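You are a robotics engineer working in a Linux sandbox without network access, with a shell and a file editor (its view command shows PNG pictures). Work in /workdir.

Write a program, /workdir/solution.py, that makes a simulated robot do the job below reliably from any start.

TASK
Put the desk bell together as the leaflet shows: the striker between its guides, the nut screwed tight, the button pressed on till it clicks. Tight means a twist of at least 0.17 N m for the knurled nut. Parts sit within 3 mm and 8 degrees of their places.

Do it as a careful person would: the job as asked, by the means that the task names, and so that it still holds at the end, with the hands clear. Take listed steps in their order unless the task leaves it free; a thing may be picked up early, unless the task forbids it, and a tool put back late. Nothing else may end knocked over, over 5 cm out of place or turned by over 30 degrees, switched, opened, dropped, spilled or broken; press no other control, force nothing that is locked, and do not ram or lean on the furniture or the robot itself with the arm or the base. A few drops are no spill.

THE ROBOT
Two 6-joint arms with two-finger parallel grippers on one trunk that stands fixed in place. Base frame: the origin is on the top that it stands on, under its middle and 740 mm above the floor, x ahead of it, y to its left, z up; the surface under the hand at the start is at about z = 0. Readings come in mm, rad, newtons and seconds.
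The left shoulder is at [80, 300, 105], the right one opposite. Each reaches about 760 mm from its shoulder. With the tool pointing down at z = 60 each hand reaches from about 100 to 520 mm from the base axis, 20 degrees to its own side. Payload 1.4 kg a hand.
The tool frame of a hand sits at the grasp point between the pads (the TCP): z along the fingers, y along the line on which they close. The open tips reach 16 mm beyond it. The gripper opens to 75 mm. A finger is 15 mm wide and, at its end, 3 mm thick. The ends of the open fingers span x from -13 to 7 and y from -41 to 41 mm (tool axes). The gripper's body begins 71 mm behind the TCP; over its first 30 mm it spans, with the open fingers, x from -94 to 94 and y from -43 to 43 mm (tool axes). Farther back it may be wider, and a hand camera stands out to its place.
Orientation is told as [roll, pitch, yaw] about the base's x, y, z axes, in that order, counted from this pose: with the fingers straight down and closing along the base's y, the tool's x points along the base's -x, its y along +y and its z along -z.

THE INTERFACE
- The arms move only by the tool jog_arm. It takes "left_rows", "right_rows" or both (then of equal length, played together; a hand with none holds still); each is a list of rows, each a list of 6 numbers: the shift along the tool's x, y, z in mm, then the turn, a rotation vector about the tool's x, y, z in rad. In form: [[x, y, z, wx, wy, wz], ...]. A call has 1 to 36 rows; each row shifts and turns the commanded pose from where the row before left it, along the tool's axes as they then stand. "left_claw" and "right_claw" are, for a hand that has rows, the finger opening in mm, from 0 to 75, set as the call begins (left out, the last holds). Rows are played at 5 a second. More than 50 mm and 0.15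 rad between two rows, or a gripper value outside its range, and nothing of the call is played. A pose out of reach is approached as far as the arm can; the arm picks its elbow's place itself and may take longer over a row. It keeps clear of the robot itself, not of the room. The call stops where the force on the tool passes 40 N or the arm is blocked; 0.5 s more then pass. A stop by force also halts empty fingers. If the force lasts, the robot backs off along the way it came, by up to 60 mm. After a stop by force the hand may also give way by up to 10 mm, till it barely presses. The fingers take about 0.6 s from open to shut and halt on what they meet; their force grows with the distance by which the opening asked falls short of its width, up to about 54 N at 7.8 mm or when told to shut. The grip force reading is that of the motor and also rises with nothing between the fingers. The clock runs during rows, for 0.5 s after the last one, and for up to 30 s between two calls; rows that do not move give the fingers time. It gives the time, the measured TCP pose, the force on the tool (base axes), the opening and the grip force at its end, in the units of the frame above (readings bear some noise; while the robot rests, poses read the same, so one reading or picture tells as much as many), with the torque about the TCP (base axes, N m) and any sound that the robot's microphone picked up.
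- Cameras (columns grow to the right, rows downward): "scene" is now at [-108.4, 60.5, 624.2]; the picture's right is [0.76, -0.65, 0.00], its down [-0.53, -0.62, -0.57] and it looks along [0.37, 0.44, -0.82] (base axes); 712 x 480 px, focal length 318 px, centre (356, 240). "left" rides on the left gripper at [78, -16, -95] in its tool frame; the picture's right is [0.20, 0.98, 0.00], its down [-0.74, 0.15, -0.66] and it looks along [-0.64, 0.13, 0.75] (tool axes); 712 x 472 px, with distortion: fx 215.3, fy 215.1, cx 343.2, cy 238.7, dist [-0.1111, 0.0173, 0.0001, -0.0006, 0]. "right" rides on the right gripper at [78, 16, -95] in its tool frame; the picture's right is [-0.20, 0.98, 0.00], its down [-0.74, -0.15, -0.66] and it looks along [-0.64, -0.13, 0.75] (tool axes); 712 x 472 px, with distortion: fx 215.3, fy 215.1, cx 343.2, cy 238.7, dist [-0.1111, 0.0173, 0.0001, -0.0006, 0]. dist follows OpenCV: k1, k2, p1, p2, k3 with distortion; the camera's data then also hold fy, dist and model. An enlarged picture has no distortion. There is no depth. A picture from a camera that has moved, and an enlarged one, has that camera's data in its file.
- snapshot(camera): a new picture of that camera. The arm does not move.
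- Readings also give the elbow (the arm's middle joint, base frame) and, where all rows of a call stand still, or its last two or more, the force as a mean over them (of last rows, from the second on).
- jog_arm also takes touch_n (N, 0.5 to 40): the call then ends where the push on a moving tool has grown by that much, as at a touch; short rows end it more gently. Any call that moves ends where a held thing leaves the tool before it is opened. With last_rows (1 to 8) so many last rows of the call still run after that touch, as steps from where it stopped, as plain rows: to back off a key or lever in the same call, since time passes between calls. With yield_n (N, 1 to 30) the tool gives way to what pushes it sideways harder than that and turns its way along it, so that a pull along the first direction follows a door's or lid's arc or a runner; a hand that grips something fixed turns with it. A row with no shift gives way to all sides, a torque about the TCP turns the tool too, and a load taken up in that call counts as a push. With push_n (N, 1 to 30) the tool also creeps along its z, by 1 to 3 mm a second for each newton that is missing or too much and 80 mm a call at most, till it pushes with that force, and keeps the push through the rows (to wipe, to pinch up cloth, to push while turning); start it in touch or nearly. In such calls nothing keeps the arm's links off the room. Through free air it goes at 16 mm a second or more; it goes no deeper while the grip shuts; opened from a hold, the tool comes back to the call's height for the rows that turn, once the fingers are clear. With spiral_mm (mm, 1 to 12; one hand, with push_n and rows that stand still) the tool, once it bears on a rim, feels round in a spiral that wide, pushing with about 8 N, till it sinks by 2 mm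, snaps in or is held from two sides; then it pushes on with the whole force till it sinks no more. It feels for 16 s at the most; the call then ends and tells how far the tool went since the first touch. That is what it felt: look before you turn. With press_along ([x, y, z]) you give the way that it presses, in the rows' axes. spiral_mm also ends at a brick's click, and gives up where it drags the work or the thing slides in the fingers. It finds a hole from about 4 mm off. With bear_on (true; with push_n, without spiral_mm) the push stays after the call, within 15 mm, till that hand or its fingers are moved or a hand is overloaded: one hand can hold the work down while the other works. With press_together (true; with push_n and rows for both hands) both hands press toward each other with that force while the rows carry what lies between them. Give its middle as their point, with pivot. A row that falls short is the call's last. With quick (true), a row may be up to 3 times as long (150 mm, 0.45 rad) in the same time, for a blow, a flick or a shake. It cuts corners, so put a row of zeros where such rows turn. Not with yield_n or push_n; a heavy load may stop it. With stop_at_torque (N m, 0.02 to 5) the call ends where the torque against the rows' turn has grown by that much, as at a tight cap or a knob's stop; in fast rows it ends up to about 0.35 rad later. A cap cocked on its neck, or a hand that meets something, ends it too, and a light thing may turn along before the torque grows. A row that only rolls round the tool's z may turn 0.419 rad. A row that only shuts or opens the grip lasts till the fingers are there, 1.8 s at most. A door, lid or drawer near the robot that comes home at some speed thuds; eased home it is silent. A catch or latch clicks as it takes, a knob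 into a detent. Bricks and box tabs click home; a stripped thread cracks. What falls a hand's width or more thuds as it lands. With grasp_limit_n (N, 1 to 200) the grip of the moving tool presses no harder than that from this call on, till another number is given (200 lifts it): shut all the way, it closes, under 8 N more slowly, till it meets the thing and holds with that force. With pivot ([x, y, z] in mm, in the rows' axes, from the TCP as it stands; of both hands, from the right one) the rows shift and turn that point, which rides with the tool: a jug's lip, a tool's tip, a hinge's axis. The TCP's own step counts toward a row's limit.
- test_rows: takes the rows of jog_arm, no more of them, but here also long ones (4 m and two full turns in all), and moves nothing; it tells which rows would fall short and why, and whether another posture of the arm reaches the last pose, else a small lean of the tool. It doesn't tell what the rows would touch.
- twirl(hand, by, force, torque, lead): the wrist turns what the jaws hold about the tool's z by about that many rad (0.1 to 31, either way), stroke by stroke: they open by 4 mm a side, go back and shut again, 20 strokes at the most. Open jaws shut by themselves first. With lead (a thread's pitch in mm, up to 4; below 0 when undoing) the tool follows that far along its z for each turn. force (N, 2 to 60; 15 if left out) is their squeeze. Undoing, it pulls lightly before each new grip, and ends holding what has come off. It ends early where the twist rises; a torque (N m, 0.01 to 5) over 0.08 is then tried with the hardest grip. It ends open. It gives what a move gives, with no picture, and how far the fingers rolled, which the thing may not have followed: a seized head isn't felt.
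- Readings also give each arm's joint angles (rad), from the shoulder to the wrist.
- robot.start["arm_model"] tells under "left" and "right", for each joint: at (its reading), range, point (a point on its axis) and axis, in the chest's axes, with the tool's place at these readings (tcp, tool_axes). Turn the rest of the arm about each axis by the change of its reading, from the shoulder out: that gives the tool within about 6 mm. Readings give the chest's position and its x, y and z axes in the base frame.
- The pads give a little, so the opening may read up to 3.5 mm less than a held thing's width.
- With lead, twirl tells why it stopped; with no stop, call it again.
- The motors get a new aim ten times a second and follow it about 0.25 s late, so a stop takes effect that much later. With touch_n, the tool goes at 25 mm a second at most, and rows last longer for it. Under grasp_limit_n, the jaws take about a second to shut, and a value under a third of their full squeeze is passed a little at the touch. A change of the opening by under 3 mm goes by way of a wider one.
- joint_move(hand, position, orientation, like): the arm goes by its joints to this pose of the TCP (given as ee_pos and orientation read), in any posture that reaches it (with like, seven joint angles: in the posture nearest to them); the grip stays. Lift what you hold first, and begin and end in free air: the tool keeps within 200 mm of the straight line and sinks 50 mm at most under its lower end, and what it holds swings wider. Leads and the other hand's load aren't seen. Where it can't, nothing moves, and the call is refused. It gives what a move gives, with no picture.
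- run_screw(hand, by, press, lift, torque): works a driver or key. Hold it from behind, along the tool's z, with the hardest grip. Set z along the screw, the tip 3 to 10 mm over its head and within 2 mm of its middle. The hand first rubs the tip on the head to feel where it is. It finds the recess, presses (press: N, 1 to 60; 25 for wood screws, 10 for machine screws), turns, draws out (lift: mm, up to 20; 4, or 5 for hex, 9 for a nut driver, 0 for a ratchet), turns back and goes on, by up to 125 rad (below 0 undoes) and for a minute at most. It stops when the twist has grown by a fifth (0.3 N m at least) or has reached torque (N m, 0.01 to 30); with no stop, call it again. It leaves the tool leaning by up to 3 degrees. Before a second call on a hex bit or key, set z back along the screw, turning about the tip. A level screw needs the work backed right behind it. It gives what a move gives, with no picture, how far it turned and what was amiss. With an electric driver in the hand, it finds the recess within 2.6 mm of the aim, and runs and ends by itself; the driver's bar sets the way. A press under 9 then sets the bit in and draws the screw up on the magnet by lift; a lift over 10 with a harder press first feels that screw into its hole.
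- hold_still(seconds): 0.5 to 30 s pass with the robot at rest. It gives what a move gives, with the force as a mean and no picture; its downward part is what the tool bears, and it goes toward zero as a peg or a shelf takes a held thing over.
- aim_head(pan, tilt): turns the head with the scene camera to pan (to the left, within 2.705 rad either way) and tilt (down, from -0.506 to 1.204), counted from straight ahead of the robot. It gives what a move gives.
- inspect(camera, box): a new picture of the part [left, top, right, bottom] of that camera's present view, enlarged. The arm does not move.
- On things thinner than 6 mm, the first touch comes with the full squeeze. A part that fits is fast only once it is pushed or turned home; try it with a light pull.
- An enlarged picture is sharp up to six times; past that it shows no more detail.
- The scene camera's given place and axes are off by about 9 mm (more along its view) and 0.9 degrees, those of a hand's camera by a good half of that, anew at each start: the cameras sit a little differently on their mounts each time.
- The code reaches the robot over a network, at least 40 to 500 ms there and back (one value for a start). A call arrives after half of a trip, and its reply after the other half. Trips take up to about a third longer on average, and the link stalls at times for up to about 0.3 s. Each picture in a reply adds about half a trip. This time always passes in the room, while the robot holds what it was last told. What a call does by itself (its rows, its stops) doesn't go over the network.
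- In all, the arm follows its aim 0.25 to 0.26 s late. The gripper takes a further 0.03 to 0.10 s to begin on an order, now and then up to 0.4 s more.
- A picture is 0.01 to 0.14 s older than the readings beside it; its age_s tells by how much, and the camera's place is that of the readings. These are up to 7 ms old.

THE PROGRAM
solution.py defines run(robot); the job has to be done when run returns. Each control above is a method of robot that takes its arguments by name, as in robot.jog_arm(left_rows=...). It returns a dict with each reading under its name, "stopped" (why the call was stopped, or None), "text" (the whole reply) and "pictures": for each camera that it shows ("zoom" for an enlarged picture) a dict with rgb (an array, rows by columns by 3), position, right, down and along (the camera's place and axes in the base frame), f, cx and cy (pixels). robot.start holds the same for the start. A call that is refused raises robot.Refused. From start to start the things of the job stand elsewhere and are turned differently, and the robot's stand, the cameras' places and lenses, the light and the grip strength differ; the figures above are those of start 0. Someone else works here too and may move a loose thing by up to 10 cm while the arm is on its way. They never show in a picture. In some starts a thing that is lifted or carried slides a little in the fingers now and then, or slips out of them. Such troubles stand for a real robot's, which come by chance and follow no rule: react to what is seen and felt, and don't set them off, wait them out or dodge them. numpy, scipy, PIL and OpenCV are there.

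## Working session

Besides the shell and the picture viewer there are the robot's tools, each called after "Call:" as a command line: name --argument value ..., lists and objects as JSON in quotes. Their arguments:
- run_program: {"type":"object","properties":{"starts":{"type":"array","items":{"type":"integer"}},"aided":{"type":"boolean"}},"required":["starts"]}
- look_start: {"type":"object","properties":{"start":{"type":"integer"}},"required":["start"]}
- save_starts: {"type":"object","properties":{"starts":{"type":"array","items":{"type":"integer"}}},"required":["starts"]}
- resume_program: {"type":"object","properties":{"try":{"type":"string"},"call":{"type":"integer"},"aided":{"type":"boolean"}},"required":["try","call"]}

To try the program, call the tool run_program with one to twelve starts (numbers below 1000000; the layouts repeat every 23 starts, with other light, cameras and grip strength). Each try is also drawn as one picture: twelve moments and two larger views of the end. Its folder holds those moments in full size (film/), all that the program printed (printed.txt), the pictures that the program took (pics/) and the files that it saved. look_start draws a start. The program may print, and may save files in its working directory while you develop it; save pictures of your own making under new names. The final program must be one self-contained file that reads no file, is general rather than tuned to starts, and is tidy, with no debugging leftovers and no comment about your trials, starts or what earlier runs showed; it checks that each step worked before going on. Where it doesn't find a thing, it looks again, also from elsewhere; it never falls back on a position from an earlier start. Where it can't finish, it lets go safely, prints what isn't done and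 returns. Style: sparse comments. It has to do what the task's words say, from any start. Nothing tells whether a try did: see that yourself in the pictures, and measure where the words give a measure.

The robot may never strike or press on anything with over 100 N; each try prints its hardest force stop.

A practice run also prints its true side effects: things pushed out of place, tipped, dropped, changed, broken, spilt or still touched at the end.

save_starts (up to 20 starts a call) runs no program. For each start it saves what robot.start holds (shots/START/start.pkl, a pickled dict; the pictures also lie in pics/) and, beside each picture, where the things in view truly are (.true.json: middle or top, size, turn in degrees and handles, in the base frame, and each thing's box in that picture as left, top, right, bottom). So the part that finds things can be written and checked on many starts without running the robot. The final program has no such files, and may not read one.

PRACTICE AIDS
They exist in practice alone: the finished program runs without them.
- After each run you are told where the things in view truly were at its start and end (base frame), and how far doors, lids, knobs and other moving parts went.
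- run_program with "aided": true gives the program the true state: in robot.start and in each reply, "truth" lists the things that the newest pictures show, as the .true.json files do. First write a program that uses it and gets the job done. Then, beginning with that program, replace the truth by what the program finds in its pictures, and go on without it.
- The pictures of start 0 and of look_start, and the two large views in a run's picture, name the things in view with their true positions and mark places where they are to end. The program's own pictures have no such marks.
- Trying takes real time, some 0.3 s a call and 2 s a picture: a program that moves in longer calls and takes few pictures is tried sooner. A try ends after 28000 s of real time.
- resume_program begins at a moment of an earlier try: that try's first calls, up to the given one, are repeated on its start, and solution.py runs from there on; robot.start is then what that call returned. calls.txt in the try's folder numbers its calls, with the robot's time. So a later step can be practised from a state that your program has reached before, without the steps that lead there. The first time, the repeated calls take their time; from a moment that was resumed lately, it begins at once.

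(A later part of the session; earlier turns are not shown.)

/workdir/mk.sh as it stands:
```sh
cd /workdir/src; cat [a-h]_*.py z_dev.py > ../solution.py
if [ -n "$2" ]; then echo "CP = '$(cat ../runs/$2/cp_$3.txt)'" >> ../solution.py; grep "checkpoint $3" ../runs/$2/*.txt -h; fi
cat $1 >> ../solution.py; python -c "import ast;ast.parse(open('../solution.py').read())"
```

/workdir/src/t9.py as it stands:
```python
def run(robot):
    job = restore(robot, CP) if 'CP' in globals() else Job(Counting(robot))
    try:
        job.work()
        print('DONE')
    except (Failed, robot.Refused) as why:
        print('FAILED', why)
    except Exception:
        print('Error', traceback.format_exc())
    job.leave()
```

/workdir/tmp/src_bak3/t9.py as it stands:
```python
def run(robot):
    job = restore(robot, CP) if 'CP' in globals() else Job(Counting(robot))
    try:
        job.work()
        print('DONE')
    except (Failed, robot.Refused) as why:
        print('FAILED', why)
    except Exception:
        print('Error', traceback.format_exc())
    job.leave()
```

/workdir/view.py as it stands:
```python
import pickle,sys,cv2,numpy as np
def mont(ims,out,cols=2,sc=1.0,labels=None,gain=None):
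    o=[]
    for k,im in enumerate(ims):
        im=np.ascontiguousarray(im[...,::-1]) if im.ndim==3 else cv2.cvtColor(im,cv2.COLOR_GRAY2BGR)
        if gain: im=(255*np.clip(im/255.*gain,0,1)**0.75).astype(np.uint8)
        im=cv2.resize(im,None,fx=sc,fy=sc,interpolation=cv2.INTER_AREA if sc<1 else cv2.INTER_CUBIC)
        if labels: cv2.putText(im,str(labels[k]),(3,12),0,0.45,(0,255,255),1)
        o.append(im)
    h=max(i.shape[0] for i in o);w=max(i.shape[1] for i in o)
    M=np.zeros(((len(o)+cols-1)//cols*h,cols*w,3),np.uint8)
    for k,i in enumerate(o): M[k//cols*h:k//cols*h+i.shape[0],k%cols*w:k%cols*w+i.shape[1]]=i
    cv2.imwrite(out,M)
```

```bash
cd /workdir && cp -r src tmp/src_bak4 && sh mk.sh t9.py && wc -l solution.py && cat lg.py summ.py
```

```text
1911 solution.py
import sys,glob,re
pat=sys.argv[2] if len(sys.argv)>2 else 'x^'
for d in sorted(glob.glob(f'runs/{sys.argv[1]}*'),key=lambda d:(d.split('_')[0],int(d.split('start')[1]))):
    print('=====',d); last=None; n=0
    for l in open(d+'/log.txt'):
        l=l.rstrip()
        m=re.search(r'\d\] (?:held )?[a-z]+ (?:wide )?(0\.\d+)',l)
        if (re.search(r'AGAIN|SOUND|FAILED|DONE|Error|Traceback|  File|TEXT|DROP|TRUTH|identify|found left| grip |shut|took [1-9]\d\d|'+pat,l) and 'snap None' not in l and 'AGAIN dropped' not in l) or (m and float(m.group(1))<0.48 and 'match' not in l):
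            n+=1
            if n<70: print(l[:200 if 'identify' in l else 125])
            last=l
    if n>=70: print('...',last)
import sys,glob,re
for d in sorted(glob.glob(f'runs/{sys.argv[1]}*'),key=lambda d:(d.split('_')[0],int(d.split('start')[1]))):
    if len(sys.argv)>2 and d.split('start')[1] not in sys.argv[2:]: continue
    print('=====',d)
    for l in open((glob.glob(d+'/log.txt')+[d+'/printed.txt'])[0]):
        l=l.rstrip()
        m=re.search(r'\d\] (?:held |on bell )?[a-z]+ (?:wide )?(0\.\d+)',l)
        if (re.search(r'AGAIN|SOUND|FAILED|DONE|lost|Error|Traceback|TEXT|press [12][^1]|False \[.*sur|wide|found left|not done',l) and 'snap None' not in l) or (m and float(m.group(1))<0.48): print(l[:130])
```

Call:
run_program --starts '[400,401,402,403,404,405,406,407,408,409,410,411]'

```text
start 400: the program ran to its end; ended at 859 s after 492 calls; force stops 0; side effects: none; picture: runs/061_start400/film.png
truly, at the start (base frame, mm): bell foot middle [200.0, 138.0, 28.0], turned 132.0 degrees; bell spacer middle [318.0, 335.0, 11.0], turned -152.0 degrees; fibre washer middle [384.0, 278.0, 16.0], turned -132.0 degrees; bell gong middle [287.0, 236.0, 14.0], turned -117.0 degrees; bell plunger middle [450.0, 352.0, 36.0], turned -132.0 degrees; knurled nut middle [147.0, 216.0, 5.0], turned -34.0 degrees; bell button middle [107.0, 28.0, 6.0], turned 168.0 degrees; bell parts board middle [417.0, 315.0, 13.0], turned -132.0 degrees; bell leaflet middle [368.0, -33.0, 133.0], turned -138.0 degrees
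truly, at the end (base frame, mm): bell foot middle [205.0, 132.0, 28.0], turned 134.0 degrees; bell spacer middle [206.0, 132.0, 28.0], turned -127.0 degrees; fibre washer middle [205.0, 132.0, 41.0], turned -102.0 degrees; bell gong middle [205.0, 132.0, 31.0], turned -76.0 degrees; bell plunger middle [205.0, 132.0, 48.0], turned 82.0 degrees; knurled nut middle [205.0, 132.0, 50.0], turned 152.0 degrees; bell button middle [205.0, 132.0, 75.0], turned -70.0 degrees; bell leaflet middle [368.0, -33.0, 133.0], turned -138.0 degrees; bell parts board middle [419.0, 316.0, 13.0], turned -132.0 degrees
DONE

start 401: the program ran to its end; ended at 746 s after 671 calls; force stops 0; side effects: none; picture: runs/061_start401/film.png
truly, at the start (base frame, mm): bell foot middle [235.0, 174.0, 28.0], turned -118.0 degrees; bell striker middle [172.0, 316.0, 8.0], turned -123.0 degrees; bell spacer middle [140.0, 221.0, 11.0], turned 76.0 degrees; fibre washer middle [412.0, 274.0, 16.0], turned -108.0 degrees; bell gong middle [170.0, 70.0, 14.0], turned -14.0 degrees; bell plunger middle [442.0, 368.0, 36.0], turned -108.0 degrees; knurled nut middle [80.0, 136.0, 5.0], turned 11.0 degrees; bell button middle [23.0, 166.0, 6.0], turned -121.0 degrees; bell parts board middle [427.0, 321.0, 13.0], turned -108.0 degrees; bell leaflet middle [445.0, 30.0, 133.0], turned -123.0 degrees
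truly, at the end (base frame, mm): bell foot middle [233.0, 174.0, 28.0], turned -120.0 degrees; fibre washer middle [233.0, 175.0, 41.0], turned -131.0 degrees; bell gong middle [233.0, 175.0, 31.0], turned 77.0 degrees; bell plunger middle [233.0, 174.0, 48.0], turned -79.0 degrees; knurled nut middle [233.0, 174.0, 50.0], turned 117.0 degrees; bell button middle [233.0, 174.0, 75.0], turned 33.0 degrees; bell leaflet middle [445.0, 30.0, 133.0], turned -123.0 degrees; bell parts board middle [428.0, 321.0, 13.0], turned -109.0 degrees
DONE

start 402: the program ran to its end; ended at 352 s after 369 calls; force stops 0; side effects: none; picture: runs/061_start402/film.png
truly, at the start (base frame, mm): bell foot middle [421.0, 333.0, 28.0], turned -166.0 degrees; bell striker middle [278.0, 403.0, 8.0], turned -177.0 degrees; bell spacer middle [422.0, 522.0, 11.0], turned -174.0 degrees; fibre washer middle [528.0, 430.0, 16.0], turned -168.0 degrees; bell gong middle [289.0, 193.0, 14.0], turned 55.0 degrees; bell plunger middle [625.0, 449.0, 36.0], turned -168.0 degrees; knurled nut middle [212.0, 389.0, 5.0], turned -33.0 degrees; bell button middle [166.0, 196.0, 6.0], turned -71.0 degrees; bell leaflet middle [470.0, 96.0, 133.0], turned -129.0 degrees; bell parts board middle [577.0, 440.0, 13.0], turned -168.0 degrees
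truly, at the end (base frame, mm): bell foot middle [421.0, 333.0, 28.0], turned -166.0 degrees; bell striker middle [317.0, 311.0, 8.0], turned 161.0 degrees; bell spacer middle [422.0, 522.0, 11.0], turned -174.0 degrees; fibre washer middle [528.0, 430.0, 16.0], turned -168.0 degrees; bell gong middle [289.0, 193.0, 14.0], turned 55.0 degrees; bell plunger middle [625.0, 449.0, 36.0], turned -168.0 degrees; knurled nut middle [212.0, 389.0, 5.0], turned -33.0 degrees; bell button middle [166.0, 196.0, 6.0], turned -71.0 degrees; bell leaflet middle [470.0, 96.0, 133.0], turned -129.0 degrees; bell parts board middle [577.0, 440.0, 13.0], turned -168.0 degrees
FAILED the foot is not where it was

start 403: the program ran to its end; ended at 754 s after 524 calls; force stops 0; side effects: none; picture: runs/061_start403/film.png
truly, at the start (base frame, mm): bell foot middle [285.0, 145.0, 28.0], turned 62.0 degrees; bell striker middle [249.0, 495.0, 8.0], turned 167.0 degrees; bell spacer middle [583.0, 450.0, 11.0], turned 129.0 degrees; fibre washer middle [384.0, 399.0, 16.0], turned -129.0 degrees; bell gong middle [259.0, 322.0, 14.0], turned 5.0 degrees; bell plunger middle [447.0, 476.0, 36.0], turned -129.0 degrees; knurled nut middle [151.0, 196.0, 5.0], turned -159.0 degrees; bell button middle [101.0, 123.0, 6.0], turned 105.0 degrees; bell parts board middle [416.0, 438.0, 13.0], turned -129.0 degrees; bell leaflet middle [485.0, 40.0, 133.0], turned -139.0 degrees
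truly, at the end (base frame, mm): bell foot middle [285.0, 146.0, 28.0], turned 60.0 degrees; bell striker middle [288.0, 152.0, 20.0], turned 59.0 degrees; bell gong middle [285.0, 146.0, 31.0], turned -130.0 degrees; bell plunger middle [285.0, 145.0, 48.0], turned 89.0 degrees; knurled nut middle [285.0, 146.0, 50.0], turned 110.0 degrees; bell button middle [286.0, 145.0, 75.0], turned 43.0 degrees; bell leaflet middle [485.0, 40.0, 133.0], turned -139.0 degrees; bell parts board middle [417.0, 438.0, 13.0], turned -130.0 degrees
DONE

start 404: the program ran to its end; ended at 803 s after 555 calls; force stops 0; side effects: none; picture: runs/061_start404/film.png
truly, at the start (base frame, mm): bell foot middle [229.0, 451.0, 28.0], turned 60.0 degrees; bell striker middle [348.0, 485.0, 8.0], turned -7.0 degrees; bell spacer middle [418.0, 269.0, 11.0], turned -23.0 degrees; fibre washer middle [445.0, 533.0, 16.0], turned -103.0 degrees; bell gong middle [372.0, 354.0, 14.0], turned -14.0 degrees; bell plunger middle [468.0, 630.0, 36.0], turned -103.0 degrees; knurled nut middle [229.0, 332.0, 5.0], turned 110.0 degrees; bell button middle [190.0, 258.0, 6.0], turned 109.0 degrees; bell parts board middle [456.0, 582.0, 13.0], turned -103.0 degrees
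truly, at the end (base frame, mm): bell foot middle [227.0, 450.0, 28.0], turned 57.0 degrees; bell striker middle [231.0, 456.0, 20.0], turned 54.0 degrees; bell spacer middle [228.0, 450.0, 28.0], turned 106.0 degrees; bell gong middle [227.0, 449.0, 31.0], turned 93.0 degrees; bell plunger middle [227.0, 450.0, 48.0], turned -180.0 degrees; knurled nut middle [227.0, 450.0, 50.0], turned -166.0 degrees; bell button middle [228.0, 450.0, 75.0], turned -136.0 degrees; bell parts board middle [458.0, 583.0, 13.0], turned -104.0 degrees
DONE

start 405: the program ran to its end; ended at 903 s after 577 calls; force stops 0; side effects: none; picture: runs/061_start405/film.png
truly, at the start (base frame, mm): bell foot middle [112.0, 118.0, 28.0], turned -159.0 degrees; bell striker middle [1.0, 240.0, 8.0], turned 149.0 degrees; bell spacer middle [103.0, 468.0, 11.0], turned 17.0 degrees; fibre washer middle [244.0, 266.0, 16.0], turned -74.0 degrees; bell gong middle [224.0, 23.0, 14.0], turned 39.0 degrees; bell plunger middle [217.0, 362.0, 36.0], turned -74.0 degrees; knurled nut middle [143.0, 23.0, 5.0], turned 119.0 degrees; bell button middle [101.0, -37.0, 6.0], turned 113.0 degrees; bell leaflet middle [436.0, 237.0, 133.0], turned -101.0 degrees; bell parts board middle [230.0, 315.0, 13.0], turned -74.0 degrees; printer hood middle [215.0, -550.0, 40.0], turned -90.0 degrees; ribbon cassette middle [95.0, -540.0, 14.0], turned -90.0 degrees
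truly, at the end (base frame, mm): bell foot middle [113.0, 119.0, 28.0], turned -162.0 degrees; fibre washer middle [113.0, 119.0, 41.0], turned -70.0 degrees; bell gong middle [113.0, 119.0, 31.0], turned 99.0 degrees; bell plunger middle [113.0, 119.0, 48.0], turned 89.0 degrees; knurled nut middle [113.0, 119.0, 50.0], turned -161.0 degrees; bell button middle [113.0, 118.0, 75.0], turned 134.0 degrees; bell parts board middle [230.0, 315.0, 13.0], turned -74.0 degrees; printer hood middle [215.0, -550.0, 40.0], turned -90.0 degrees; bell leaflet middle [436.0, 237.0, 133.0], turned -101.0 degrees
DONE

start 406: the program ran to its end; ended at 689 s after 514 calls; force stops 0; side effects: none; picture: runs/061_start406/film.png
truly, at the start (base frame, mm): bell foot middle [343.0, 260.0, 28.0], turned -42.0 degrees; bell striker middle [214.0, 327.0, 8.0], turned -77.0 degrees; bell spacer middle [321.0, 358.0, 11.0], turned 49.0 degrees; fibre washer middle [444.0, 340.0, 16.0], turned -118.0 degrees; bell gong middle [170.0, 142.0, 14.0], turned 120.0 degrees; bell plunger middle [492.0, 428.0, 36.0], turned -118.0 degrees; knurled nut middle [226.0, 255.0, 5.0], turned -114.0 degrees; bell button middle [70.0, 99.0, 6.0], turned 84.0 degrees; bell parts board middle [468.0, 384.0, 13.0], turned -118.0 degrees; bell leaflet middle [547.0, 172.0, 133.0], turned -131.0 degrees
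truly, at the end (base frame, mm): bell foot middle [341.0, 259.0, 28.0], turned -44.0 degrees; bell spacer middle [342.0, 260.0, 28.0], turned 102.0 degrees; fibre washer middle [342.0, 260.0, 41.0], turned -102.0 degrees; bell gong middle [342.0, 260.0, 31.0], turned 179.0 degrees; bell plunger middle [341.0, 260.0, 48.0], turned 126.0 degrees; knurled nut middle [341.0, 259.0, 50.0], turned 131.0 degrees; bell button middle [342.0, 260.0, 75.0], turned -172.0 degrees; bell leaflet middle [547.0, 172.0, 133.0], turned -131.0 degrees; bell parts board middle [471.0, 384.0, 13.0], turned -120.0 degrees
DONE

start 407: the program ran to its end; ended at 973 s after 670 calls; force stops 0; side effects: none; picture: runs/061_start407/film.png
truly, at the start (base frame, mm): bell foot middle [423.0, 288.0, 28.0], turned 134.0 degrees; bell striker middle [326.0, 339.0, 8.0], turned -80.0 degrees; bell spacer middle [410.0, 406.0, 11.0], turned 54.0 degrees; fibre washer middle [523.0, 378.0, 16.0], turned -121.0 degrees; bell gong middle [281.0, 100.0, 14.0], turned -28.0 degrees; knurled nut middle [258.0, 337.0, 5.0], turned 150.0 degrees; bell button middle [120.0, 234.0, 6.0], turned 64.0 degrees; bell parts board middle [548.0, 420.0, 13.0], turned -121.0 degrees; bell leaflet middle [524.0, 91.0, 133.0], turned -127.0 degrees
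truly, at the end (base frame, mm): bell foot middle [361.0, 260.0, 28.0], turned 129.0 degrees; bell striker middle [357.0, 266.0, 20.0], turned 123.0 degrees; bell spacer middle [361.0, 260.0, 28.0], turned -130.0 degrees; fibre washer middle [361.0, 261.0, 41.0], turned -60.0 degrees; bell gong middle [361.0, 261.0, 31.0], turned 2.0 degrees; knurled nut middle [361.0, 260.0, 50.0], turned 156.0 degrees; bell button middle [361.0, 260.0, 75.0], turned -40.0 degrees; bell leaflet middle [524.0, 91.0, 133.0], turned -127.0 degrees; bell parts board middle [549.0, 420.0, 13.0], turned -122.0 degrees
DONE

start 408: the program ran to its end; ended at 848 s after 522 calls; force stops 0; side effects: none; picture: runs/061_start408/film.png
truly, at the start (base frame, mm): bell foot middle [363.0, 373.0, 28.0], turned 7.0 degrees; bell striker middle [251.0, 495.0, 8.0], turned -136.0 degrees; bell spacer middle [320.0, 581.0, 11.0], turned 171.0 degrees; fibre washer middle [456.0, 446.0, 16.0], turned -152.0 degrees; bell gong middle [298.0, 224.0, 14.0], turned 15.0 degrees; bell plunger middle [544.0, 493.0, 36.0], turned -152.0 degrees; knurled nut middle [257.0, 400.0, 5.0], turned -118.0 degrees; bell button middle [278.0, 316.0, 6.0], turned -167.0 degrees; bell parts board middle [500.0, 470.0, 13.0], turned -152.0 degrees
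truly, at the end (base frame, mm): bell foot middle [363.0, 373.0, 28.0], turned 4.0 degrees; bell striker middle [371.0, 374.0, 20.0], turned 0.0 degrees; bell spacer middle [363.0, 373.0, 28.0], turned 43.0 degrees; fibre washer middle [364.0, 374.0, 41.0], turned 72.0 degrees; bell gong middle [364.0, 374.0, 31.0], turned -74.0 degrees; bell plunger middle [363.0, 373.0, 48.0], turned 127.0 degrees; knurled nut middle [363.0, 373.0, 50.0], turned 123.0 degrees; bell button middle [364.0, 373.0, 75.0], turned 132.0 degrees; bell parts board middle [499.0, 470.0, 13.0], turned -152.0 degrees; bell leaflet middle [577.0, 122.0, 133.0], turned -137.0 degrees
DONE

start 409: the program ran to its end; ended at 788 s after 530 calls; force stops 0; side effects: none; picture: runs/061_start409/film.png
truly, at the start (base frame, mm): bell foot middle [284.0, 239.0, 28.0], turned -50.0 degrees; bell striker middle [174.0, 290.0, 8.0], turned -14.0 degrees; bell spacer middle [333.0, 399.0, 11.0], turned -106.0 degrees; fibre washer middle [376.0, 315.0, 16.0], turned -140.0 degrees; bell gong middle [187.0, 137.0, 14.0], turned 99.0 degrees; bell plunger middle [453.0, 379.0, 36.0], turned -140.0 degrees; knurled nut middle [120.0, 212.0, 5.0], turned 175.0 degrees; bell button middle [104.0, 120.0, 6.0], turned 22.0 degrees; bell parts board middle [415.0, 347.0, 13.0], turned -140.0 degrees; bell leaflet middle [504.0, 59.0, 133.0], turned -130.0 degrees
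truly, at the end (base frame, mm): bell foot middle [284.0, 240.0, 28.0], turned -52.0 degrees; bell spacer middle [283.0, 239.0, 28.0], turned 120.0 degrees; fibre washer middle [283.0, 240.0, 41.0], turned 105.0 degrees; bell gong middle [283.0, 240.0, 31.0], turned 45.0 degrees; bell plunger middle [283.0, 239.0, 48.0], turned -78.0 degrees; knurled nut middle [284.0, 240.0, 50.0], turned 145.0 degrees; bell button middle [284.0, 239.0, 75.0], turned -16.0 degrees; bell parts board middle [416.0, 348.0, 13.0], turned -140.0 degrees; bell leaflet middle [504.0, 59.0, 133.0], turned -130.0 degrees
DONE

start 410: the program ran to its end; ended at 1613 s after 907 calls; force stops 0; side effects: none; picture: runs/061_start410/film.png
truly, at the start (base frame, mm): bell foot middle [388.0, 360.0, 28.0], turned 60.0 degrees; bell striker middle [292.0, 490.0, 8.0], turned -35.0 degrees; bell spacer middle [202.0, 369.0, 11.0], turned 25.0 degrees; bell gong middle [342.0, 260.0, 14.0], turned -44.0 degrees; bell plunger middle [625.0, 465.0, 36.0], turned -137.0 degrees; knurled nut middle [279.0, 387.0, 5.0], turned 124.0 degrees; bell button middle [123.0, 390.0, 6.0], turned -112.0 degrees
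truly, at the end (base frame, mm): bell foot middle [470.0, 316.0, 28.0], turned 59.0 degrees; bell striker middle [473.0, 322.0, 20.0], turned 57.0 degrees; bell spacer middle [469.0, 315.0, 28.0], turned 104.0 degrees; bell gong middle [469.0, 315.0, 31.0], turned -127.0 degrees; knurled nut middle [470.0, 316.0, 50.0], turned -167.0 degrees; bell button middle [123.0, 390.0, 6.0], turned -112.0 degrees; bell parts board middle [587.0, 432.0, 13.0], turned -137.0 degrees
FAILED the plunger is not to be made out

start 411: the program ran to its end; ended at 665 s after 499 calls; force stops 0; side effects: none; picture: runs/061_start411/film.png
truly, at the start (base frame, mm): bell foot middle [273.0, 225.0, 28.0], turned -17.0 degrees; bell spacer middle [572.0, 474.0, 11.0], turned 84.0 degrees; fibre washer middle [398.0, 291.0, 16.0], turned -135.0 degrees; bell gong middle [250.0, 92.0, 14.0], turned -46.0 degrees; bell plunger middle [468.0, 361.0, 36.0], turned -135.0 degrees; knurled nut middle [116.0, 151.0, 5.0], turned -142.0 degrees; bell button middle [201.0, 153.0, 6.0], turned -126.0 degrees; bell parts board middle [433.0, 327.0, 13.0], turned -135.0 degrees; bell leaflet middle [520.0, 99.0, 133.0], turned -135.0 degrees
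truly, at the end (base frame, mm): bell foot middle [272.0, 225.0, 28.0], turned -20.0 degrees; fibre washer middle [273.0, 225.0, 41.0], turned -70.0 degrees; bell gong middle [273.0, 225.0, 31.0], turned 65.0 degrees; bell plunger middle [272.0, 225.0, 48.0], turned 108.0 degrees; knurled nut middle [272.0, 225.0, 50.0], turned -57.0 degrees; bell button middle [272.0, 225.0, 75.0], turned -8.0 degrees; bell parts board middle [434.0, 327.0, 13.0], turned -136.0 degrees; bell leaflet middle [520.0, 99.0, 133.0], turned -135.0 degrees
DONE
```

```bash
cd /workdir && python summ.py 061 | cut -c1-140 | awk 'BEGIN{n=0} /=====/{n=0} {n++; if(n<28) print}'
```

```text
===== runs/061_start400
 156.6 [30] held striker wide 0.664 d [-0.18 -0.2   0.92] [-3.24  0.13  0.37] y -0.447 scale 1.007
 156.6 [31] foot 0.288 False [206.03 140.55   0.06] 132.725 moved [0. 0. 0.] sur 1.825 scale 0.980
 168.1 [35] foot 0.306 False [205.47 134.54   0.12] 132.761 moved [0. 0. 0.] sur 9.993 scale 1.027
DONE
===== runs/061_start401
  81.3 [12] striker 0.152 False [194.78 326.11  -0.07] -120.178 moved [0. 0. 0.] sur 9.919 scale 0.974
  81.3 [13] striker 0.164 False [194.78 326.11  -0.07] -120.178 moved [0. 0. 0.] sur 9.919 scale 0.916
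  81.3 AGAIN the striker is not where it was
  89.2 found left striker 0.633 [177.65 400.97   0.  ] 175.949
 119.0 [25] held striker wide 0.588 d [0.44 0.19 0.95] [-0.05  0.03 -0.57] y -0.195 scale 1.007
 137.2 [36] held striker wide 0.552 d [ 0.04  0.03 -0.  ] [-0.04  0.08 -0.08] y -0.215 scale 1.000
 140.6 [40] held striker wide 0.552 d [-0.77  0.05 -1.53] [-0.6   1.02 -1.26] y -0.242 scale 0.988
 247.1 [83] gong 0.440 True [188.07  67.55  -0.08] -0.000 moved [ 0.89 -3.32 -0.08] sur 11.483 scale 0.974
 263.9 SOUND/STOP jog_arm None stopped in row 9 (left hand): the held thing left the tool; the commanded pose is now the measured 
 263.9 TEXT jog_arm ['stopped in row 9 (left hand): the held thing left the tool; the commanded pose is now the measured one']
 264.7 AGAIN the arm was stopped on its way
 264.7 lost gong 26.200 [198.01  89.01  95.04]
 269.9 found left gong 0.560 [188.99  43.5   -0.  ] 0.000
 657.2 TEXT jog_arm ['the left forearm leant on something, up to 10 N']
 658.0 TEXT joint_move ['the left forearm leant on something, up to 9 N']
 659.0 TEXT jog_arm ["left hand out of reach, approached as far as the arm can: row 1 (row 1: the arm would meet the robot's body;
 659.8 TEXT joint_move ['the left forearm leant on something, up to 6 N']
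 659.8 AGAIN the arm was stopped
 667.4 TEXT jog_arm ["left hand out of reach, approached as far as the arm can: row 7 (row 7: the arm would meet the robot's body;
 718.1 press 16 [0.0, -1.5, 13.0] [-4.68  1.06 71.93] False
DONE
===== runs/061_start402
  53.1 [3] fingers 0.340 [-12.58   3.01   3.86]
  53.1 [4] foot 0.297 False [438.1 336.5   0. ] -0.002 moved [0. 0. 0.] sur 0 scale 1.074
  58.6 [7] foot 0.230 False [399.36 321.18   0.  ] -166.551 moved [0. 0. 0.] sur 1.640 scale 0.999
  58.6 AGAIN the foot has moved
  63.9 [9] foot 0.742 False [419.16 321.85  -0.16] -166.977 moved [0. 0. 0.] sur 37.908 scale 0.966
  63.9 [10] foot 0.746 False [419.16 321.85  -0.16] -166.977 moved [0. 0. 0.] sur 39.504 scale 0.965
  63.9 AGAIN the foot is not where it was
  72.3 found left foot 0.649 [417.24 323.11   0.  ] 0.001
  89.0 [12] foot 0.739 False [430.8  325.33  -0.14] -165.914 moved [0. 0. 0.] sur 82.454 scale 0.960
  89.0 [13] foot 0.739 False [430.8  325.33  -0.14] -165.914 moved [0. 0. 0.] sur 85.890 scale 0.959
  89.0 AGAIN the foot is not where it was
  94.0 found left foot 0.599 [424.93 324.77   0.  ] 0.001
 107.1 [15] foot 0.724 False [434.94 329.74  -0.11] -166.404 moved [0. 0. 0.] sur 33.474 scale 0.966
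 107.1 [16] foot 0.703 False [434.94 329.74  -0.11] -166.404 moved [0. 0. 0.] sur 36.250 scale 0.964
 107.1 AGAIN the foot is not where it was
 124.7 found left foot 0.779 [431.05 326.28   0.  ] -0.008
 135.9 [17] foot 0.733 False [431.05 326.28   0.  ] -0.008 moved [0. 0. 0.] sur 40.155 scale 0.972
 135.9 [18] foot 0.749 False [431.05 326.28   0.  ] -0.008 moved [0. 0. 0.] sur 39.927 scale 0.972
 135.9 AGAIN the foot is not where it was
 140.8 found left foot 0.562 [428.43 327.05   0.  ] -0.003
 150.1 [19] foot 0.725 False [428.43 327.05   0.  ] -0.003 moved [0. 0. 0.] sur 61.976 scale 0.957
 150.1 [20] foot 0.742 False [428.43 327.05   0.  ] -0.003 moved [0. 0. 0.] sur 59.789 scale 0.957
 150.1 AGAIN the foot is not where it was
 156.6 found left foot 0.643 [427.94 326.37   0.  ] -0.000
 201.2 [31] foot 0.733 False [432.05 328.65  -0.2 ] -166.885 moved [0. 0. 0.] sur 42.096 scale 0.978
 201.2 [32] foot 0.670 False [432.05 328.65  -0.2 ] -166.885 moved [0. 0. 0.] sur 41.837 scale 0.978
===== runs/061_start403
 304.4 [91] nut 0.074 False [162.45 196.75   0.02] 179.997 moved [0. 0. 0.] sur 0.617 scale 1.035
 304.4 [92] nut 0.108 False [162.45 196.75   0.02] 179.997 moved [0. 0. 0.] sur 0.617 scale 0.949
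 304.4 AGAIN the nut is not where it was
 314.1 found left nut 0.797 [199.47 134.82   0.  ] 0.001
DONE
===== runs/061_start404
  83.4 [12] striker 0.121 False [327.18 484.87  -0.01] -6.958 moved [0. 0. 0.] sur 0.173 scale 0.996
  83.4 [13] striker 0.131 False [327.18 484.87  -0.01] -6.958 moved [0. 0. 0.] sur 0.173 scale 0.980
  83.4 AGAIN the striker is not where it was
  91.9 found left striker 0.651 [421.86 468.82   0.  ] -7.627
DONE
===== runs/061_start405
  77.4 AGAIN the hand can not get over the foot
  99.8 found left spacer 0.737 [ 90.5  474.47  -0.  ] 0.001
 814.1 [149] held plunger 0.430 d [-3.51 -0.73 -4.95] [ 1.51 -0.59 -0.01] y 0.847 scale 0.961
 814.1 [150] held plunger wide 0.591 d [0.42 0.05 1.82] [ 1.58 -6.13 -0.08] y -0.111 scale 1.012
DONE
===== runs/061_start406
 235.8 [73] gong 0.133 False [156.14 141.71   0.02] 123.750 moved [0. 0. 0.] sur 0.362 scale 1.005
 235.8 [74] gong 0.137 False [156.14 141.71   0.02] 123.750 moved [0. 0. 0.] sur 0.362 scale 1.040
 235.8 AGAIN the gong is not where it was
 246.7 found left gong 0.577 [245.69 149.56  -0.  ] 0.002
DONE
===== runs/061_start407
 336.7 SOUND/STOP jog_arm None stopped in row 8 (left hand): the held thing left the tool; the commanded pose is now the measured 
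 336.7 TEXT jog_arm ['stopped in row 8 (left hand): the held thing left the tool; the commanded pose is now the measured one']
 337.6 AGAIN the arm was stopped on its way
 337.6 lost nut 0.000 [258.51 323.72  95.51]
 343.4 found left nut 0.651 [220.85 287.46   0.  ] 0.001
 428.8 AGAIN the nut does not sit right
 450.3 SOUND/STOP joint_move None stopped (left hand): the held thing left the tool; the commanded pose is now the measured one
 450.3 TEXT joint_move ['stopped (left hand): the held thing left the tool; the commanded pose is now the measured one']
 450.3 AGAIN the nut is not held as it was
 450.3 lost nut 0.300 [334.18 260.96  85.8 ]
 452.6 [142] on bell nut 0.253 [ 0.82 -0.89 54.1 ] [ 3.18  1.13 55.16] [ 0.38 -1.8   0.  ]
 458.1 [145] on bell nut 0.309 [-0.15  0.12 44.69] [-0.09  0.37 45.13] [0.52 0.8  0.  ]
 463.4 [148] on bell nut 0.327 [-0.29 -0.08 43.48] [-0.69  1.18 46.12] [-0.02  0.59  0.  ]
 468.4 [151] on bell nut 0.297 [ 0.27  0.47 43.58] [-0.03  0.74 44.15] [1.1  0.32 0.  ]
 472.9 [154] on bell nut 0.267 [-0.77 -0.49 45.18] [-0.44 -0.52 44.82] [ 2.17 -1.14 -0.  ]
 479.1 [157] on bell nut 0.373 [ 0.04 -0.03 44.52] [-0.68 -1.03 41.44] [-0.43  0.8   0.  ]
 484.7 [160] on bell nut 0.213 [ 0.2   1.24 45.65] [ 0.53  1.53 45.77] [ 2.48 -1.8   0.  ]
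 489.3 [163] on bell nut 0.266 [-0.71 -0.88 47.78] [-1.25 -0.52 46.57] [-0.25  0.38 -0.  ]
 489.3 AGAIN the nut does not sit right
 500.3 found left nut 0.728 [246.54 231.44   0.  ] -0.002
DONE
===== runs/061_start408
 131.7 AGAIN the striker has to be gripped anew
DONE
===== runs/061_start409
 316.6 SOUND/STOP jog_arm thud stopped in row 26 (left hand): the held thing left the tool; the commanded pose is now the measured
 316.6 TEXT jog_arm ['stopped in row 26 (left hand): the held thing left the tool; the commanded pose is now the measured one']
 317.6 AGAIN the arm was stopped on its way
 317.6 lost nut 1.000 [252.95 190.09 205.4 ]
 322.8 found left nut 0.822 [266.35  23.16   0.  ] -0.000
DONE
===== runs/061_start410
  55.9 [5] foot 0.072 False [403.68 359.06   0.  ] 59.310 moved [0. 0. 0.] sur 3.915 scale 1.035
  55.9 [6] foot 0.160 False [403.68 359.06   0.  ] 59.310 moved [0. 0. 0.] sur 3.915 scale 0.863
  55.9 AGAIN the foot is not where it was
  63.3 found left foot 0.700 [484.97 313.35   0.  ] 0.000
 106.5 found left button 0.905 [137.42 384.93  -0.  ] 0.001
 756.9 SOUND/STOP jog_arm thud, thud stopped in row 27 (left hand): the held thing left the tool; the commanded pose is now the me
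 756.9 TEXT jog_arm ['stopped in row 27 (left hand): the held thing left the tool; the commanded pose is now the measured one']
 757.9 AGAIN the arm was stopped on its way
 757.9 lost plunger 0.000 [282.48 252.49 211.67]
 848.2 found left plunger0 0.711 [471.09 160.2    0.  ] 54.867
 886.3 AGAIN the plunger is not to be made out
1043.0 [192] plunger 0.269 False [183.85 808.74   0.  ] 45.766 moved [0. 0. 0.] sur 3.609 scale 1.021
1043.0 [193] plunger 0.361 False [183.85 808.74   0.  ] 45.766 moved [0. 0. 0.] sur 3.609 scale 0.831
1043.0 AGAIN the plunger is not where it was
1068.7 found left plunger0 0.642 [245.6  616.96   0.  ] -138.665
1092.8 [201] plunger 0.441 True [245.81 602.28  13.03] 46.570 moved [-1.05  5.36 13.03] sur 0.000 scale 1.000
1100.9 [202] plunger 0.270 False [245.81 602.28  13.03] 46.570 moved [0. 0. 0.] sur 0.000 scale 0.987
1100.9 [203] plunger 0.394 False [245.81 602.28  13.03] 46.570 moved [0. 0. 0.] sur 0.000 scale 0.965
1100.9 AGAIN the plunger is not where it was
1109.7 found left plunger0 0.684 [283.72 710.2    0.  ] -113.944
1138.6 [215] plunger 0.476 True [271.8  713.81   0.  ] -165.816 moved [-0.74 -0.14  0.  ] sur 0.150 scale 1.008
1145.6 [216] plunger 0.256 False [271.8  713.81   0.  ] -165.816 moved [0. 0. 0.] sur 0.150 scale 0.945
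1145.6 [217] plunger 0.278 False [271.8  713.81   0.  ] -165.816 moved [0. 0. 0.] sur 0.150 scale 1.122
1145.6 AGAIN the plunger is not where it was
1156.4 found left plunger0 0.656 [340.49 676.96  -0.  ] 45.697
1179.7 [238] plunger 0.350 False [324.99 663.91   0.  ] -132.910 moved [0. 0. 0.] sur 0.150 scale 1.068
===== runs/061_start411
DONE
```

```bash
cd /workdir && head -40 runs/061_start402/log.txt | cut -c1-200; ls runs/061_start402 | head -30; cat ov.py
```

```text
   1.4 [1] leaflet 0.655 [485.72  98.95]
  15.9 [2] leaflet 0.653 [485.77  98.98]
  15.9 found scene button 0.936 [178.87 194.93  -0.  ] -0.001
  15.9 found scene washer 0.869 [545.43 436.2   14.  ] -0.000
  15.9 found scene nut 0.807 [225.29 391.26   0.  ] -0.000
  15.9 found scene plunger 0.766 [645.06 457.13   8.  ] 0.005
  15.9 found scene spacer 0.738 [437.9  529.19  -0.  ] 0.002
  15.9 found scene foot 0.734 [438.1 336.5   0. ] -0.002
  15.9 found scene gong 0.734 [302.99 193.11   0.  ] -0.000
  15.9 found scene striker 0.693 [299.43 407.25   0.  ] -177.409
  53.1 [3] fingers 0.340 [-12.58   3.01   3.86]
  53.1 [4] foot 0.297 False [438.1 336.5   0. ] -0.002 moved [0. 0. 0.] sur 0 scale 1.074
  53.1 [5] foot 0.608 True [399.36 321.18   0.  ] -166.551 moved [-38.74 -15.32   0.  ] sur 1.640 scale 1.000
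  58.6 [6] fingers 0.833 [-13.97   1.42  13.17]
  58.6 [7] foot 0.230 False [399.36 321.18   0.  ] -166.551 moved [0. 0. 0.] sur 1.640 scale 0.999
  58.6 [8] foot 0.552 True [419.16 321.85  -0.16] -166.977 moved [19.8   0.67 -0.16] sur 20.422 scale 0.994
  58.6 AGAIN the foot has moved
  63.9 [9] foot 0.742 False [419.16 321.85  -0.16] -166.977 moved [0. 0. 0.] sur 37.908 scale 0.966
  63.9 [10] foot 0.746 False [419.16 321.85  -0.16] -166.977 moved [0. 0. 0.] sur 39.504 scale 0.965
  63.9 AGAIN the foot is not where it was
  72.3 found left foot 0.649 [417.24 323.11   0.  ] 0.001
  83.3 [11] foot 0.561 True [430.8  325.33  -0.14] -165.914 moved [13.57  2.22 -0.14] sur 22.579 scale 0.996
  89.0 [12] foot 0.739 False [430.8  325.33  -0.14] -165.914 moved [0. 0. 0.] sur 82.454 scale 0.960
  89.0 [13] foot 0.739 False [430.8  325.33  -0.14] -165.914 moved [0. 0. 0.] sur 85.890 scale 0.959
  89.0 AGAIN the foot is not where it was
  94.0 found left foot 0.599 [424.93 324.77   0.  ] 0.001
 103.1 [14] foot 0.791 True [434.94 329.74  -0.11] -166.404 moved [10.02  4.97 -0.11] sur 18.265 scale 0.997
 107.1 [15] foot 0.724 False [434.94 329.74  -0.11] -166.404 moved [0. 0. 0.] sur 33.474 scale 0.966
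 107.1 [16] foot 0.703 False [434.94 329.74  -0.11] -166.404 moved [0. 0. 0.] sur 36.250 scale 0.964
 107.1 AGAIN the foot is not where it was
 124.7 found left foot 0.779 [431.05 326.28   0.  ] -0.008
 135.9 [17] foot 0.733 False [431.05 326.28   0.  ] -0.008 moved [0. 0. 0.] sur 40.155 scale 0.972
 135.9 [18] foot 0.749 False [431.05 326.28   0.  ] -0.008 moved [0. 0. 0.] sur 39.927 scale 0.972
 135.9 AGAIN the foot is not where it was
 140.8 found left foot 0.562 [428.43 327.05   0.  ] -0.003
 150.1 [19] foot 0.725 False [428.43 327.05   0.  ] -0.003 moved [0. 0. 0.] sur 61.976 scale 0.957
 150.1 [20] foot 0.742 False [428.43 327.05   0.  ] -0.003 moved [0. 0. 0.] sur 59.789 scale 0.957
 150.1 AGAIN the foot is not where it was
 156.6 found left foot 0.643 [427.94 326.37   0.  ] -0.000
 168.1 [21] foot 0.761 True [433.81 328.9   -0.12] -166.746 moved [ 5.87  2.53 -0.12] sur 14.056 scale 0.996
calls.txt
cp_beforestriker.txt
film
film.png
fits.pkl
log.txt
o001_leaflet.jpg
o002_leaflet.jpg
o003_fingers.jpg
o004_foot.jpg
o005_foot.jpg
o006_fingers.jpg
o007_foot.jpg
o008_foot.jpg
o009_foot.jpg
o010_foot.jpg
o011_foot.jpg
o012_foot.jpg
o013_foot.jpg
o014_foot.jpg
o015_foot.jpg
o016_foot.jpg
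o017_foot.jpg
o018_foot.jpg
o019_foot.jpg
o020_foot.jpg
o021_foot.jpg
o022_foot.jpg
o023_striker.jpg
o024_striker.jpg
import sys,glob,cv2,numpy as np
from view import mont
run=sorted(glob.glob(f"runs/{sys.argv[1]}*"))[0]
ids=[]
for a in sys.argv[2:]:
    if '-' in a: x,y=a.split('-'); ids+=list(range(int(x),int(y)+1))
    else: ids.append(int(a))
fs=[glob.glob(f'{run}/o{i:03d}_*.jpg')[0] for i in ids]
n=len(fs); cols=1 if n==1 else 2 if n<=4 else 3 if n<=9 else 4
mont([cv2.imread(f)[...,::-1] for f in fs],'tmp/ov.png',cols,{1:1.5,2:1,3:0.8,4:0.62}[cols],[f.split('/')[-1] for f in fs])
```

```bash
cd /workdir && grep -n "checkpoint beforeplunger" -A75 runs/061_start410/log.txt | cut -c1-190
```

```text
223:checkpoint beforeplunger after call 445
224- 733.7 [138] plunger 0.794 True [638.03 470.13   8.07] 0.014 moved [4.84 6.91 0.07] sur 4.772 scale 1.009
225- 733.7 grip plunger 0.720 9.000 False [-0.3   0.86  0.96  0.61  1.5  -0.08]
226- 737.1 [139] plunger 0.761 True [637.38 469.35   8.08] -168.736 moved [-0.65 -0.78  0.01] sur 2.415 scale 1.005
227- 740.2 [140] plunger 0.771 True [637.14 468.85   8.08] -168.736 moved [-0.24 -0.5   0.  ] sur 4.180 scale 1.004
228- 743.4 [141] plunger 0.775 True [637.11 468.36   8.09] -168.736 moved [-0.04 -0.49  0.01] sur 3.609 scale 1.003
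229- 743.4 miss [-1.33 -1.45 -0.29] -1.163
230- 743.4 before [ 1.92  1.35 -0.27]
231- 747.1 shut 7.800 29.800
232- 749.8 [142] held plunger 0.758 d [0.12 0.14 0.16] [0.8  0.11 0.  ] y -0.139 scale 1.001
233- 756.9 SOUND/STOP jog_arm thud, thud stopped in row 27 (left hand): the held thing left the tool; the commanded pose is now the measured one
234- 756.9 TEXT jog_arm ['stopped in row 27 (left hand): the held thing left the tool; the commanded pose is now the measured one']
235- 757.9 AGAIN the arm was stopped on its way
236- 757.9 lost plunger 0.000 [282.48 252.49 211.67]
237- 848.2 [143] match plunger0 0.698 [442.21 126.56   0.  ] True 0.898 [-0.45  0.   -0.01  0.15]
238- 848.2 [144] match plunger0 0.654 [440.3  124.42   0.  ] True 0.915 [-0.46  0.    0.01  0.15]
239- 848.2 [145] match plunger0 0.700 [442.23 126.53  -0.  ] True 0.898 [-0.45  0.   -0.01  0.15]
240- 848.2 [146] match plunger0 0.645 [449.96 135.88   0.  ] True 0.953 [-0.37  0.02  0.02  0.15]
241- 848.2 [147] match plunger0 0.658 [441.89 126.34   0.  ] True 0.927 [-0.43  0.01 -0.01  0.15]
242- 848.2 [148] match plunger0 0.711 [471.09 160.2    0.  ] True 0.954 [-0.23 -0.01 -0.01  0.15]
243- 848.2 found left plunger0 0.711 [471.09 160.2    0.  ] 54.867
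244- 867.6 [149] match plunger0 0.679 [491.29 160.88  -0.  ] True 1.016 [0.25 0.   0.01 0.21]
245- 867.6 [150] match plunger0 0.680 [489.74 159.09   0.  ] True 1.013 [0.22 0.03 0.02 0.18]
246- 867.6 [151] match plunger0 0.610 [491.25 160.85   0.  ] True 1.032 [0.31 0.02 0.02 0.18]
247- 886.3 [152] match plunger0 0.666 [494.67 163.91   0.  ] True 0.933 [ 0.14 -0.01  0.    0.19]
248- 886.3 [153] match plunger0 0.673 [494.69 163.95   0.  ] True 0.933 [ 0.14 -0.01 -0.    0.19]
249- 886.3 [154] match plunger0 0.606 [497.59 166.7    0.  ] True 1.119 [0.23 0.02 0.01 0.19]
250- 886.3 [155] match plunger0 0.605 [497.57 166.68   0.  ] True 1.121 [ 0.2  -0.   -0.    0.21]
251- 886.3 [156] match plunger0 0.641 [490.22 158.16   0.  ] True 1.123 [-0.01  0.    0.    0.2 ]
252- 886.3 identify []
253- 886.3 AGAIN the plunger is not to be made out
254- 892.4 [157] match plunger0 0.589 [539.12  30.05   0.  ] True 1.028 [-0.06  0.02  0.01  0.2 ]
255- 892.4 [158] match plunger0 0.599 [537.01  27.57   0.  ] True 1.029 [-0.07  0.01  0.    0.19]
256- 892.4 [159] match plunger0 0.639 [511.08  -2.82   0.  ] True 1.027 [-0.02  0.01  0.01  0.17]
257- 910.3 [160] match plunger0 0.554 [538.96 100.85   0.  ] True 0.950 [ 0.01  0.   -0.    0.18]
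258- 910.3 [161] match plunger0 0.592 [536.89  98.45   0.  ] True 0.953 [ 0.01  0.   -0.    0.18]
259- 930.9 [162] match plunger0 0.630 [541.72 220.31   0.  ] True 1.137 [-0.01  0.    0.    0.2 ]
260- 948.5 [163] match plunger0 0.608 [556.03  52.23   0.  ] True 1.031 [0.   0.   0.   0.21]
261- 948.5 [164] match plunger0 0.593 [537.83  30.81   0.  ] True 1.023 [-0.06  0.02  0.    0.19]
262- 948.5 [165] match plunger0 0.669 [516.22   5.34   0.  ] True 1.030 [-0.08 -0.   -0.    0.19]
263- 963.8 [166] match plunger0 0.629 [525.21 -32.23   0.  ] True 1.136 [0.25 0.01 0.01 0.17]
264- 963.8 [167] match plunger0 0.629 [525.19 -32.21   0.  ] True 1.135 [0.25 0.01 0.01 0.17]
265- 963.8 [168] match plunger0 0.622 [525.22 -32.02   0.  ] True 1.111 [0.25 0.02 0.01 0.16]
266- 963.8 [169] match plunger0 0.622 [525.28 -32.34   0.  ] True 1.127 [0.25 0.01 0.01 0.17]
267- 963.8 [170] match plunger0 0.648 [532.73 -24.33   0.  ] True 1.055 [ 0.08 -0.02 -0.01  0.19]
268- 963.8 [171] match plunger0 0.649 [532.78 -24.3    0.  ] True 1.062 [ 0.07 -0.01 -0.    0.19]
269- 963.8 [172] match plunger0 0.651 [532.77 -24.29   0.  ] True 1.065 [ 0.07 -0.01  0.    0.19]
270- 963.8 [173] match plunger0 0.654 [539.8  -16.09   0.  ] True 1.061 [-0.    0.   -0.01  0.18]
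271- 963.8 [174] match plunger0 0.596 [586.21  38.21   0.  ] True 1.080 [-0.02  0.   -0.01  0.2 ]
272- 990.0 [175] leaflet 0.634 [604.21 184.15]
273- 990.0 [176] match plunger0 0.561 [354.3  718.57  -0.  ] True 0.997 [-0.25  0.18  0.01  0.51]
274- 990.0 [177] match plunger0 0.600 [717.82 326.78  -0.  ] True 1.006 [-1.21  0.41  0.16  0.23]
275- 990.0 [178] match plunger0 0.577 [703.36 283.72  -0.  ] True 0.982 [ 0.01 -0.   -0.    0.22]
276- 990.0 [179] match plunger0 0.653 [166.51 817.36  -0.  ] True 0.998 [-0.82  0.05  0.03  0.24]
277- 990.0 [180] match plunger0 0.575 [163.08 801.27  -0.  ] True 0.997 [-0.77  0.06  0.02  0.22]
278- 990.0 [181] match plunger0 0.652 [166.3  816.34  -0.  ] True 1.005 [-0.8   0.09  0.03  0.24]
279- 990.0 [182] match plunger0 0.658 [166.63 818.    -0.  ] True 0.995 [-0.82  0.05  0.03  0.24]
280- 990.0 [183] match plunger0 0.653 [166.76 818.62  -0.  ] True 1.002 [-0.82  0.07  0.05  0.24]
281- 990.0 [184] match plunger0 0.611 [551.4  105.59  -0.  ] True 0.962 [ 0.01 -0.01 -0.01  0.22]
282- 990.0 [185] match plunger0 0.631 [552.35 107.69  -0.  ] True 0.974 [ 0.01 -0.01 -0.01  0.22]
283- 990.0 found scene plunger0 0.658 [195.45 822.13  -0.  ] 78.430
284-1033.7 [186] match plunger0 0.427 [182.95 846.5    0.  ] True 1.050 [-0.05 -0.02 -0.    0.49]
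285-1033.7 [187] match plunger0 0.416 [182.41 845.88   0.  ] True 1.012 [-0.05 -0.02  0.01  0.49]
286-1033.7 [188] match plunger0 0.434 [176.46 839.67   0.  ] True 1.022 [-0.03 -0.02  0.    0.47]
287-1033.7 [189] match plunger0 0.415 [182.42 845.88   0.  ] True 1.014 [-0.05 -0.02  0.01  0.49]
288-1043.0 [190] match plunger0 0.430 [189.64 814.8    0.  ] True 1.018 [ 0.01 -0.01 -0.    0.46]
289-1043.0 [191] match plunger0 0.441 [183.85 808.74   0.  ] True 1.033 [ 0.01 -0.01 -0.    0.46]
290-1043.0 identify [('plunger0', 0.43), ('plunger0', 0.44)]
291-1043.0 [192] plunger 0.269 False [183.85 808.74   0.  ] 45.766 moved [0. 0. 0.] sur 3.609 scale 1.021
292-1043.0 [193] plunger 0.361 False [183.85 808.74   0.  ] 45.766 moved [0. 0. 0.] sur 3.609 scale 0.831
293-1043.0 AGAIN the plunger is not where it was
294-1068.7 [194] match plunger0 0.626 [240.02 611.4   -0.  ] True 0.993 [-0.01 -0.11 -0.06  0.47]
295-1068.7 [195] match plunger0 0.634 [239.16 610.56   0.  ] True 1.012 [-0.02 -0.11 -0.03  0.47]
296-1068.7 [196] match plunger0 0.642 [245.6  616.96   0.  ] True 0.999 [-0.01 -0.11 -0.06  0.47]
297-1068.7 [197] match plunger0 0.591 [286.3  657.68   0.  ] True 1.015 [-0.21 -0.09 -0.05  0.44]
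298-1068.7 found left plunger0 0.642 [245.6  616.96   0.  ] -138.665
```

```bash
cd /workdir && ./py ov.py 061_start402 3 4 5 6 7 8 9 11 12
```

```text
(no output)
```

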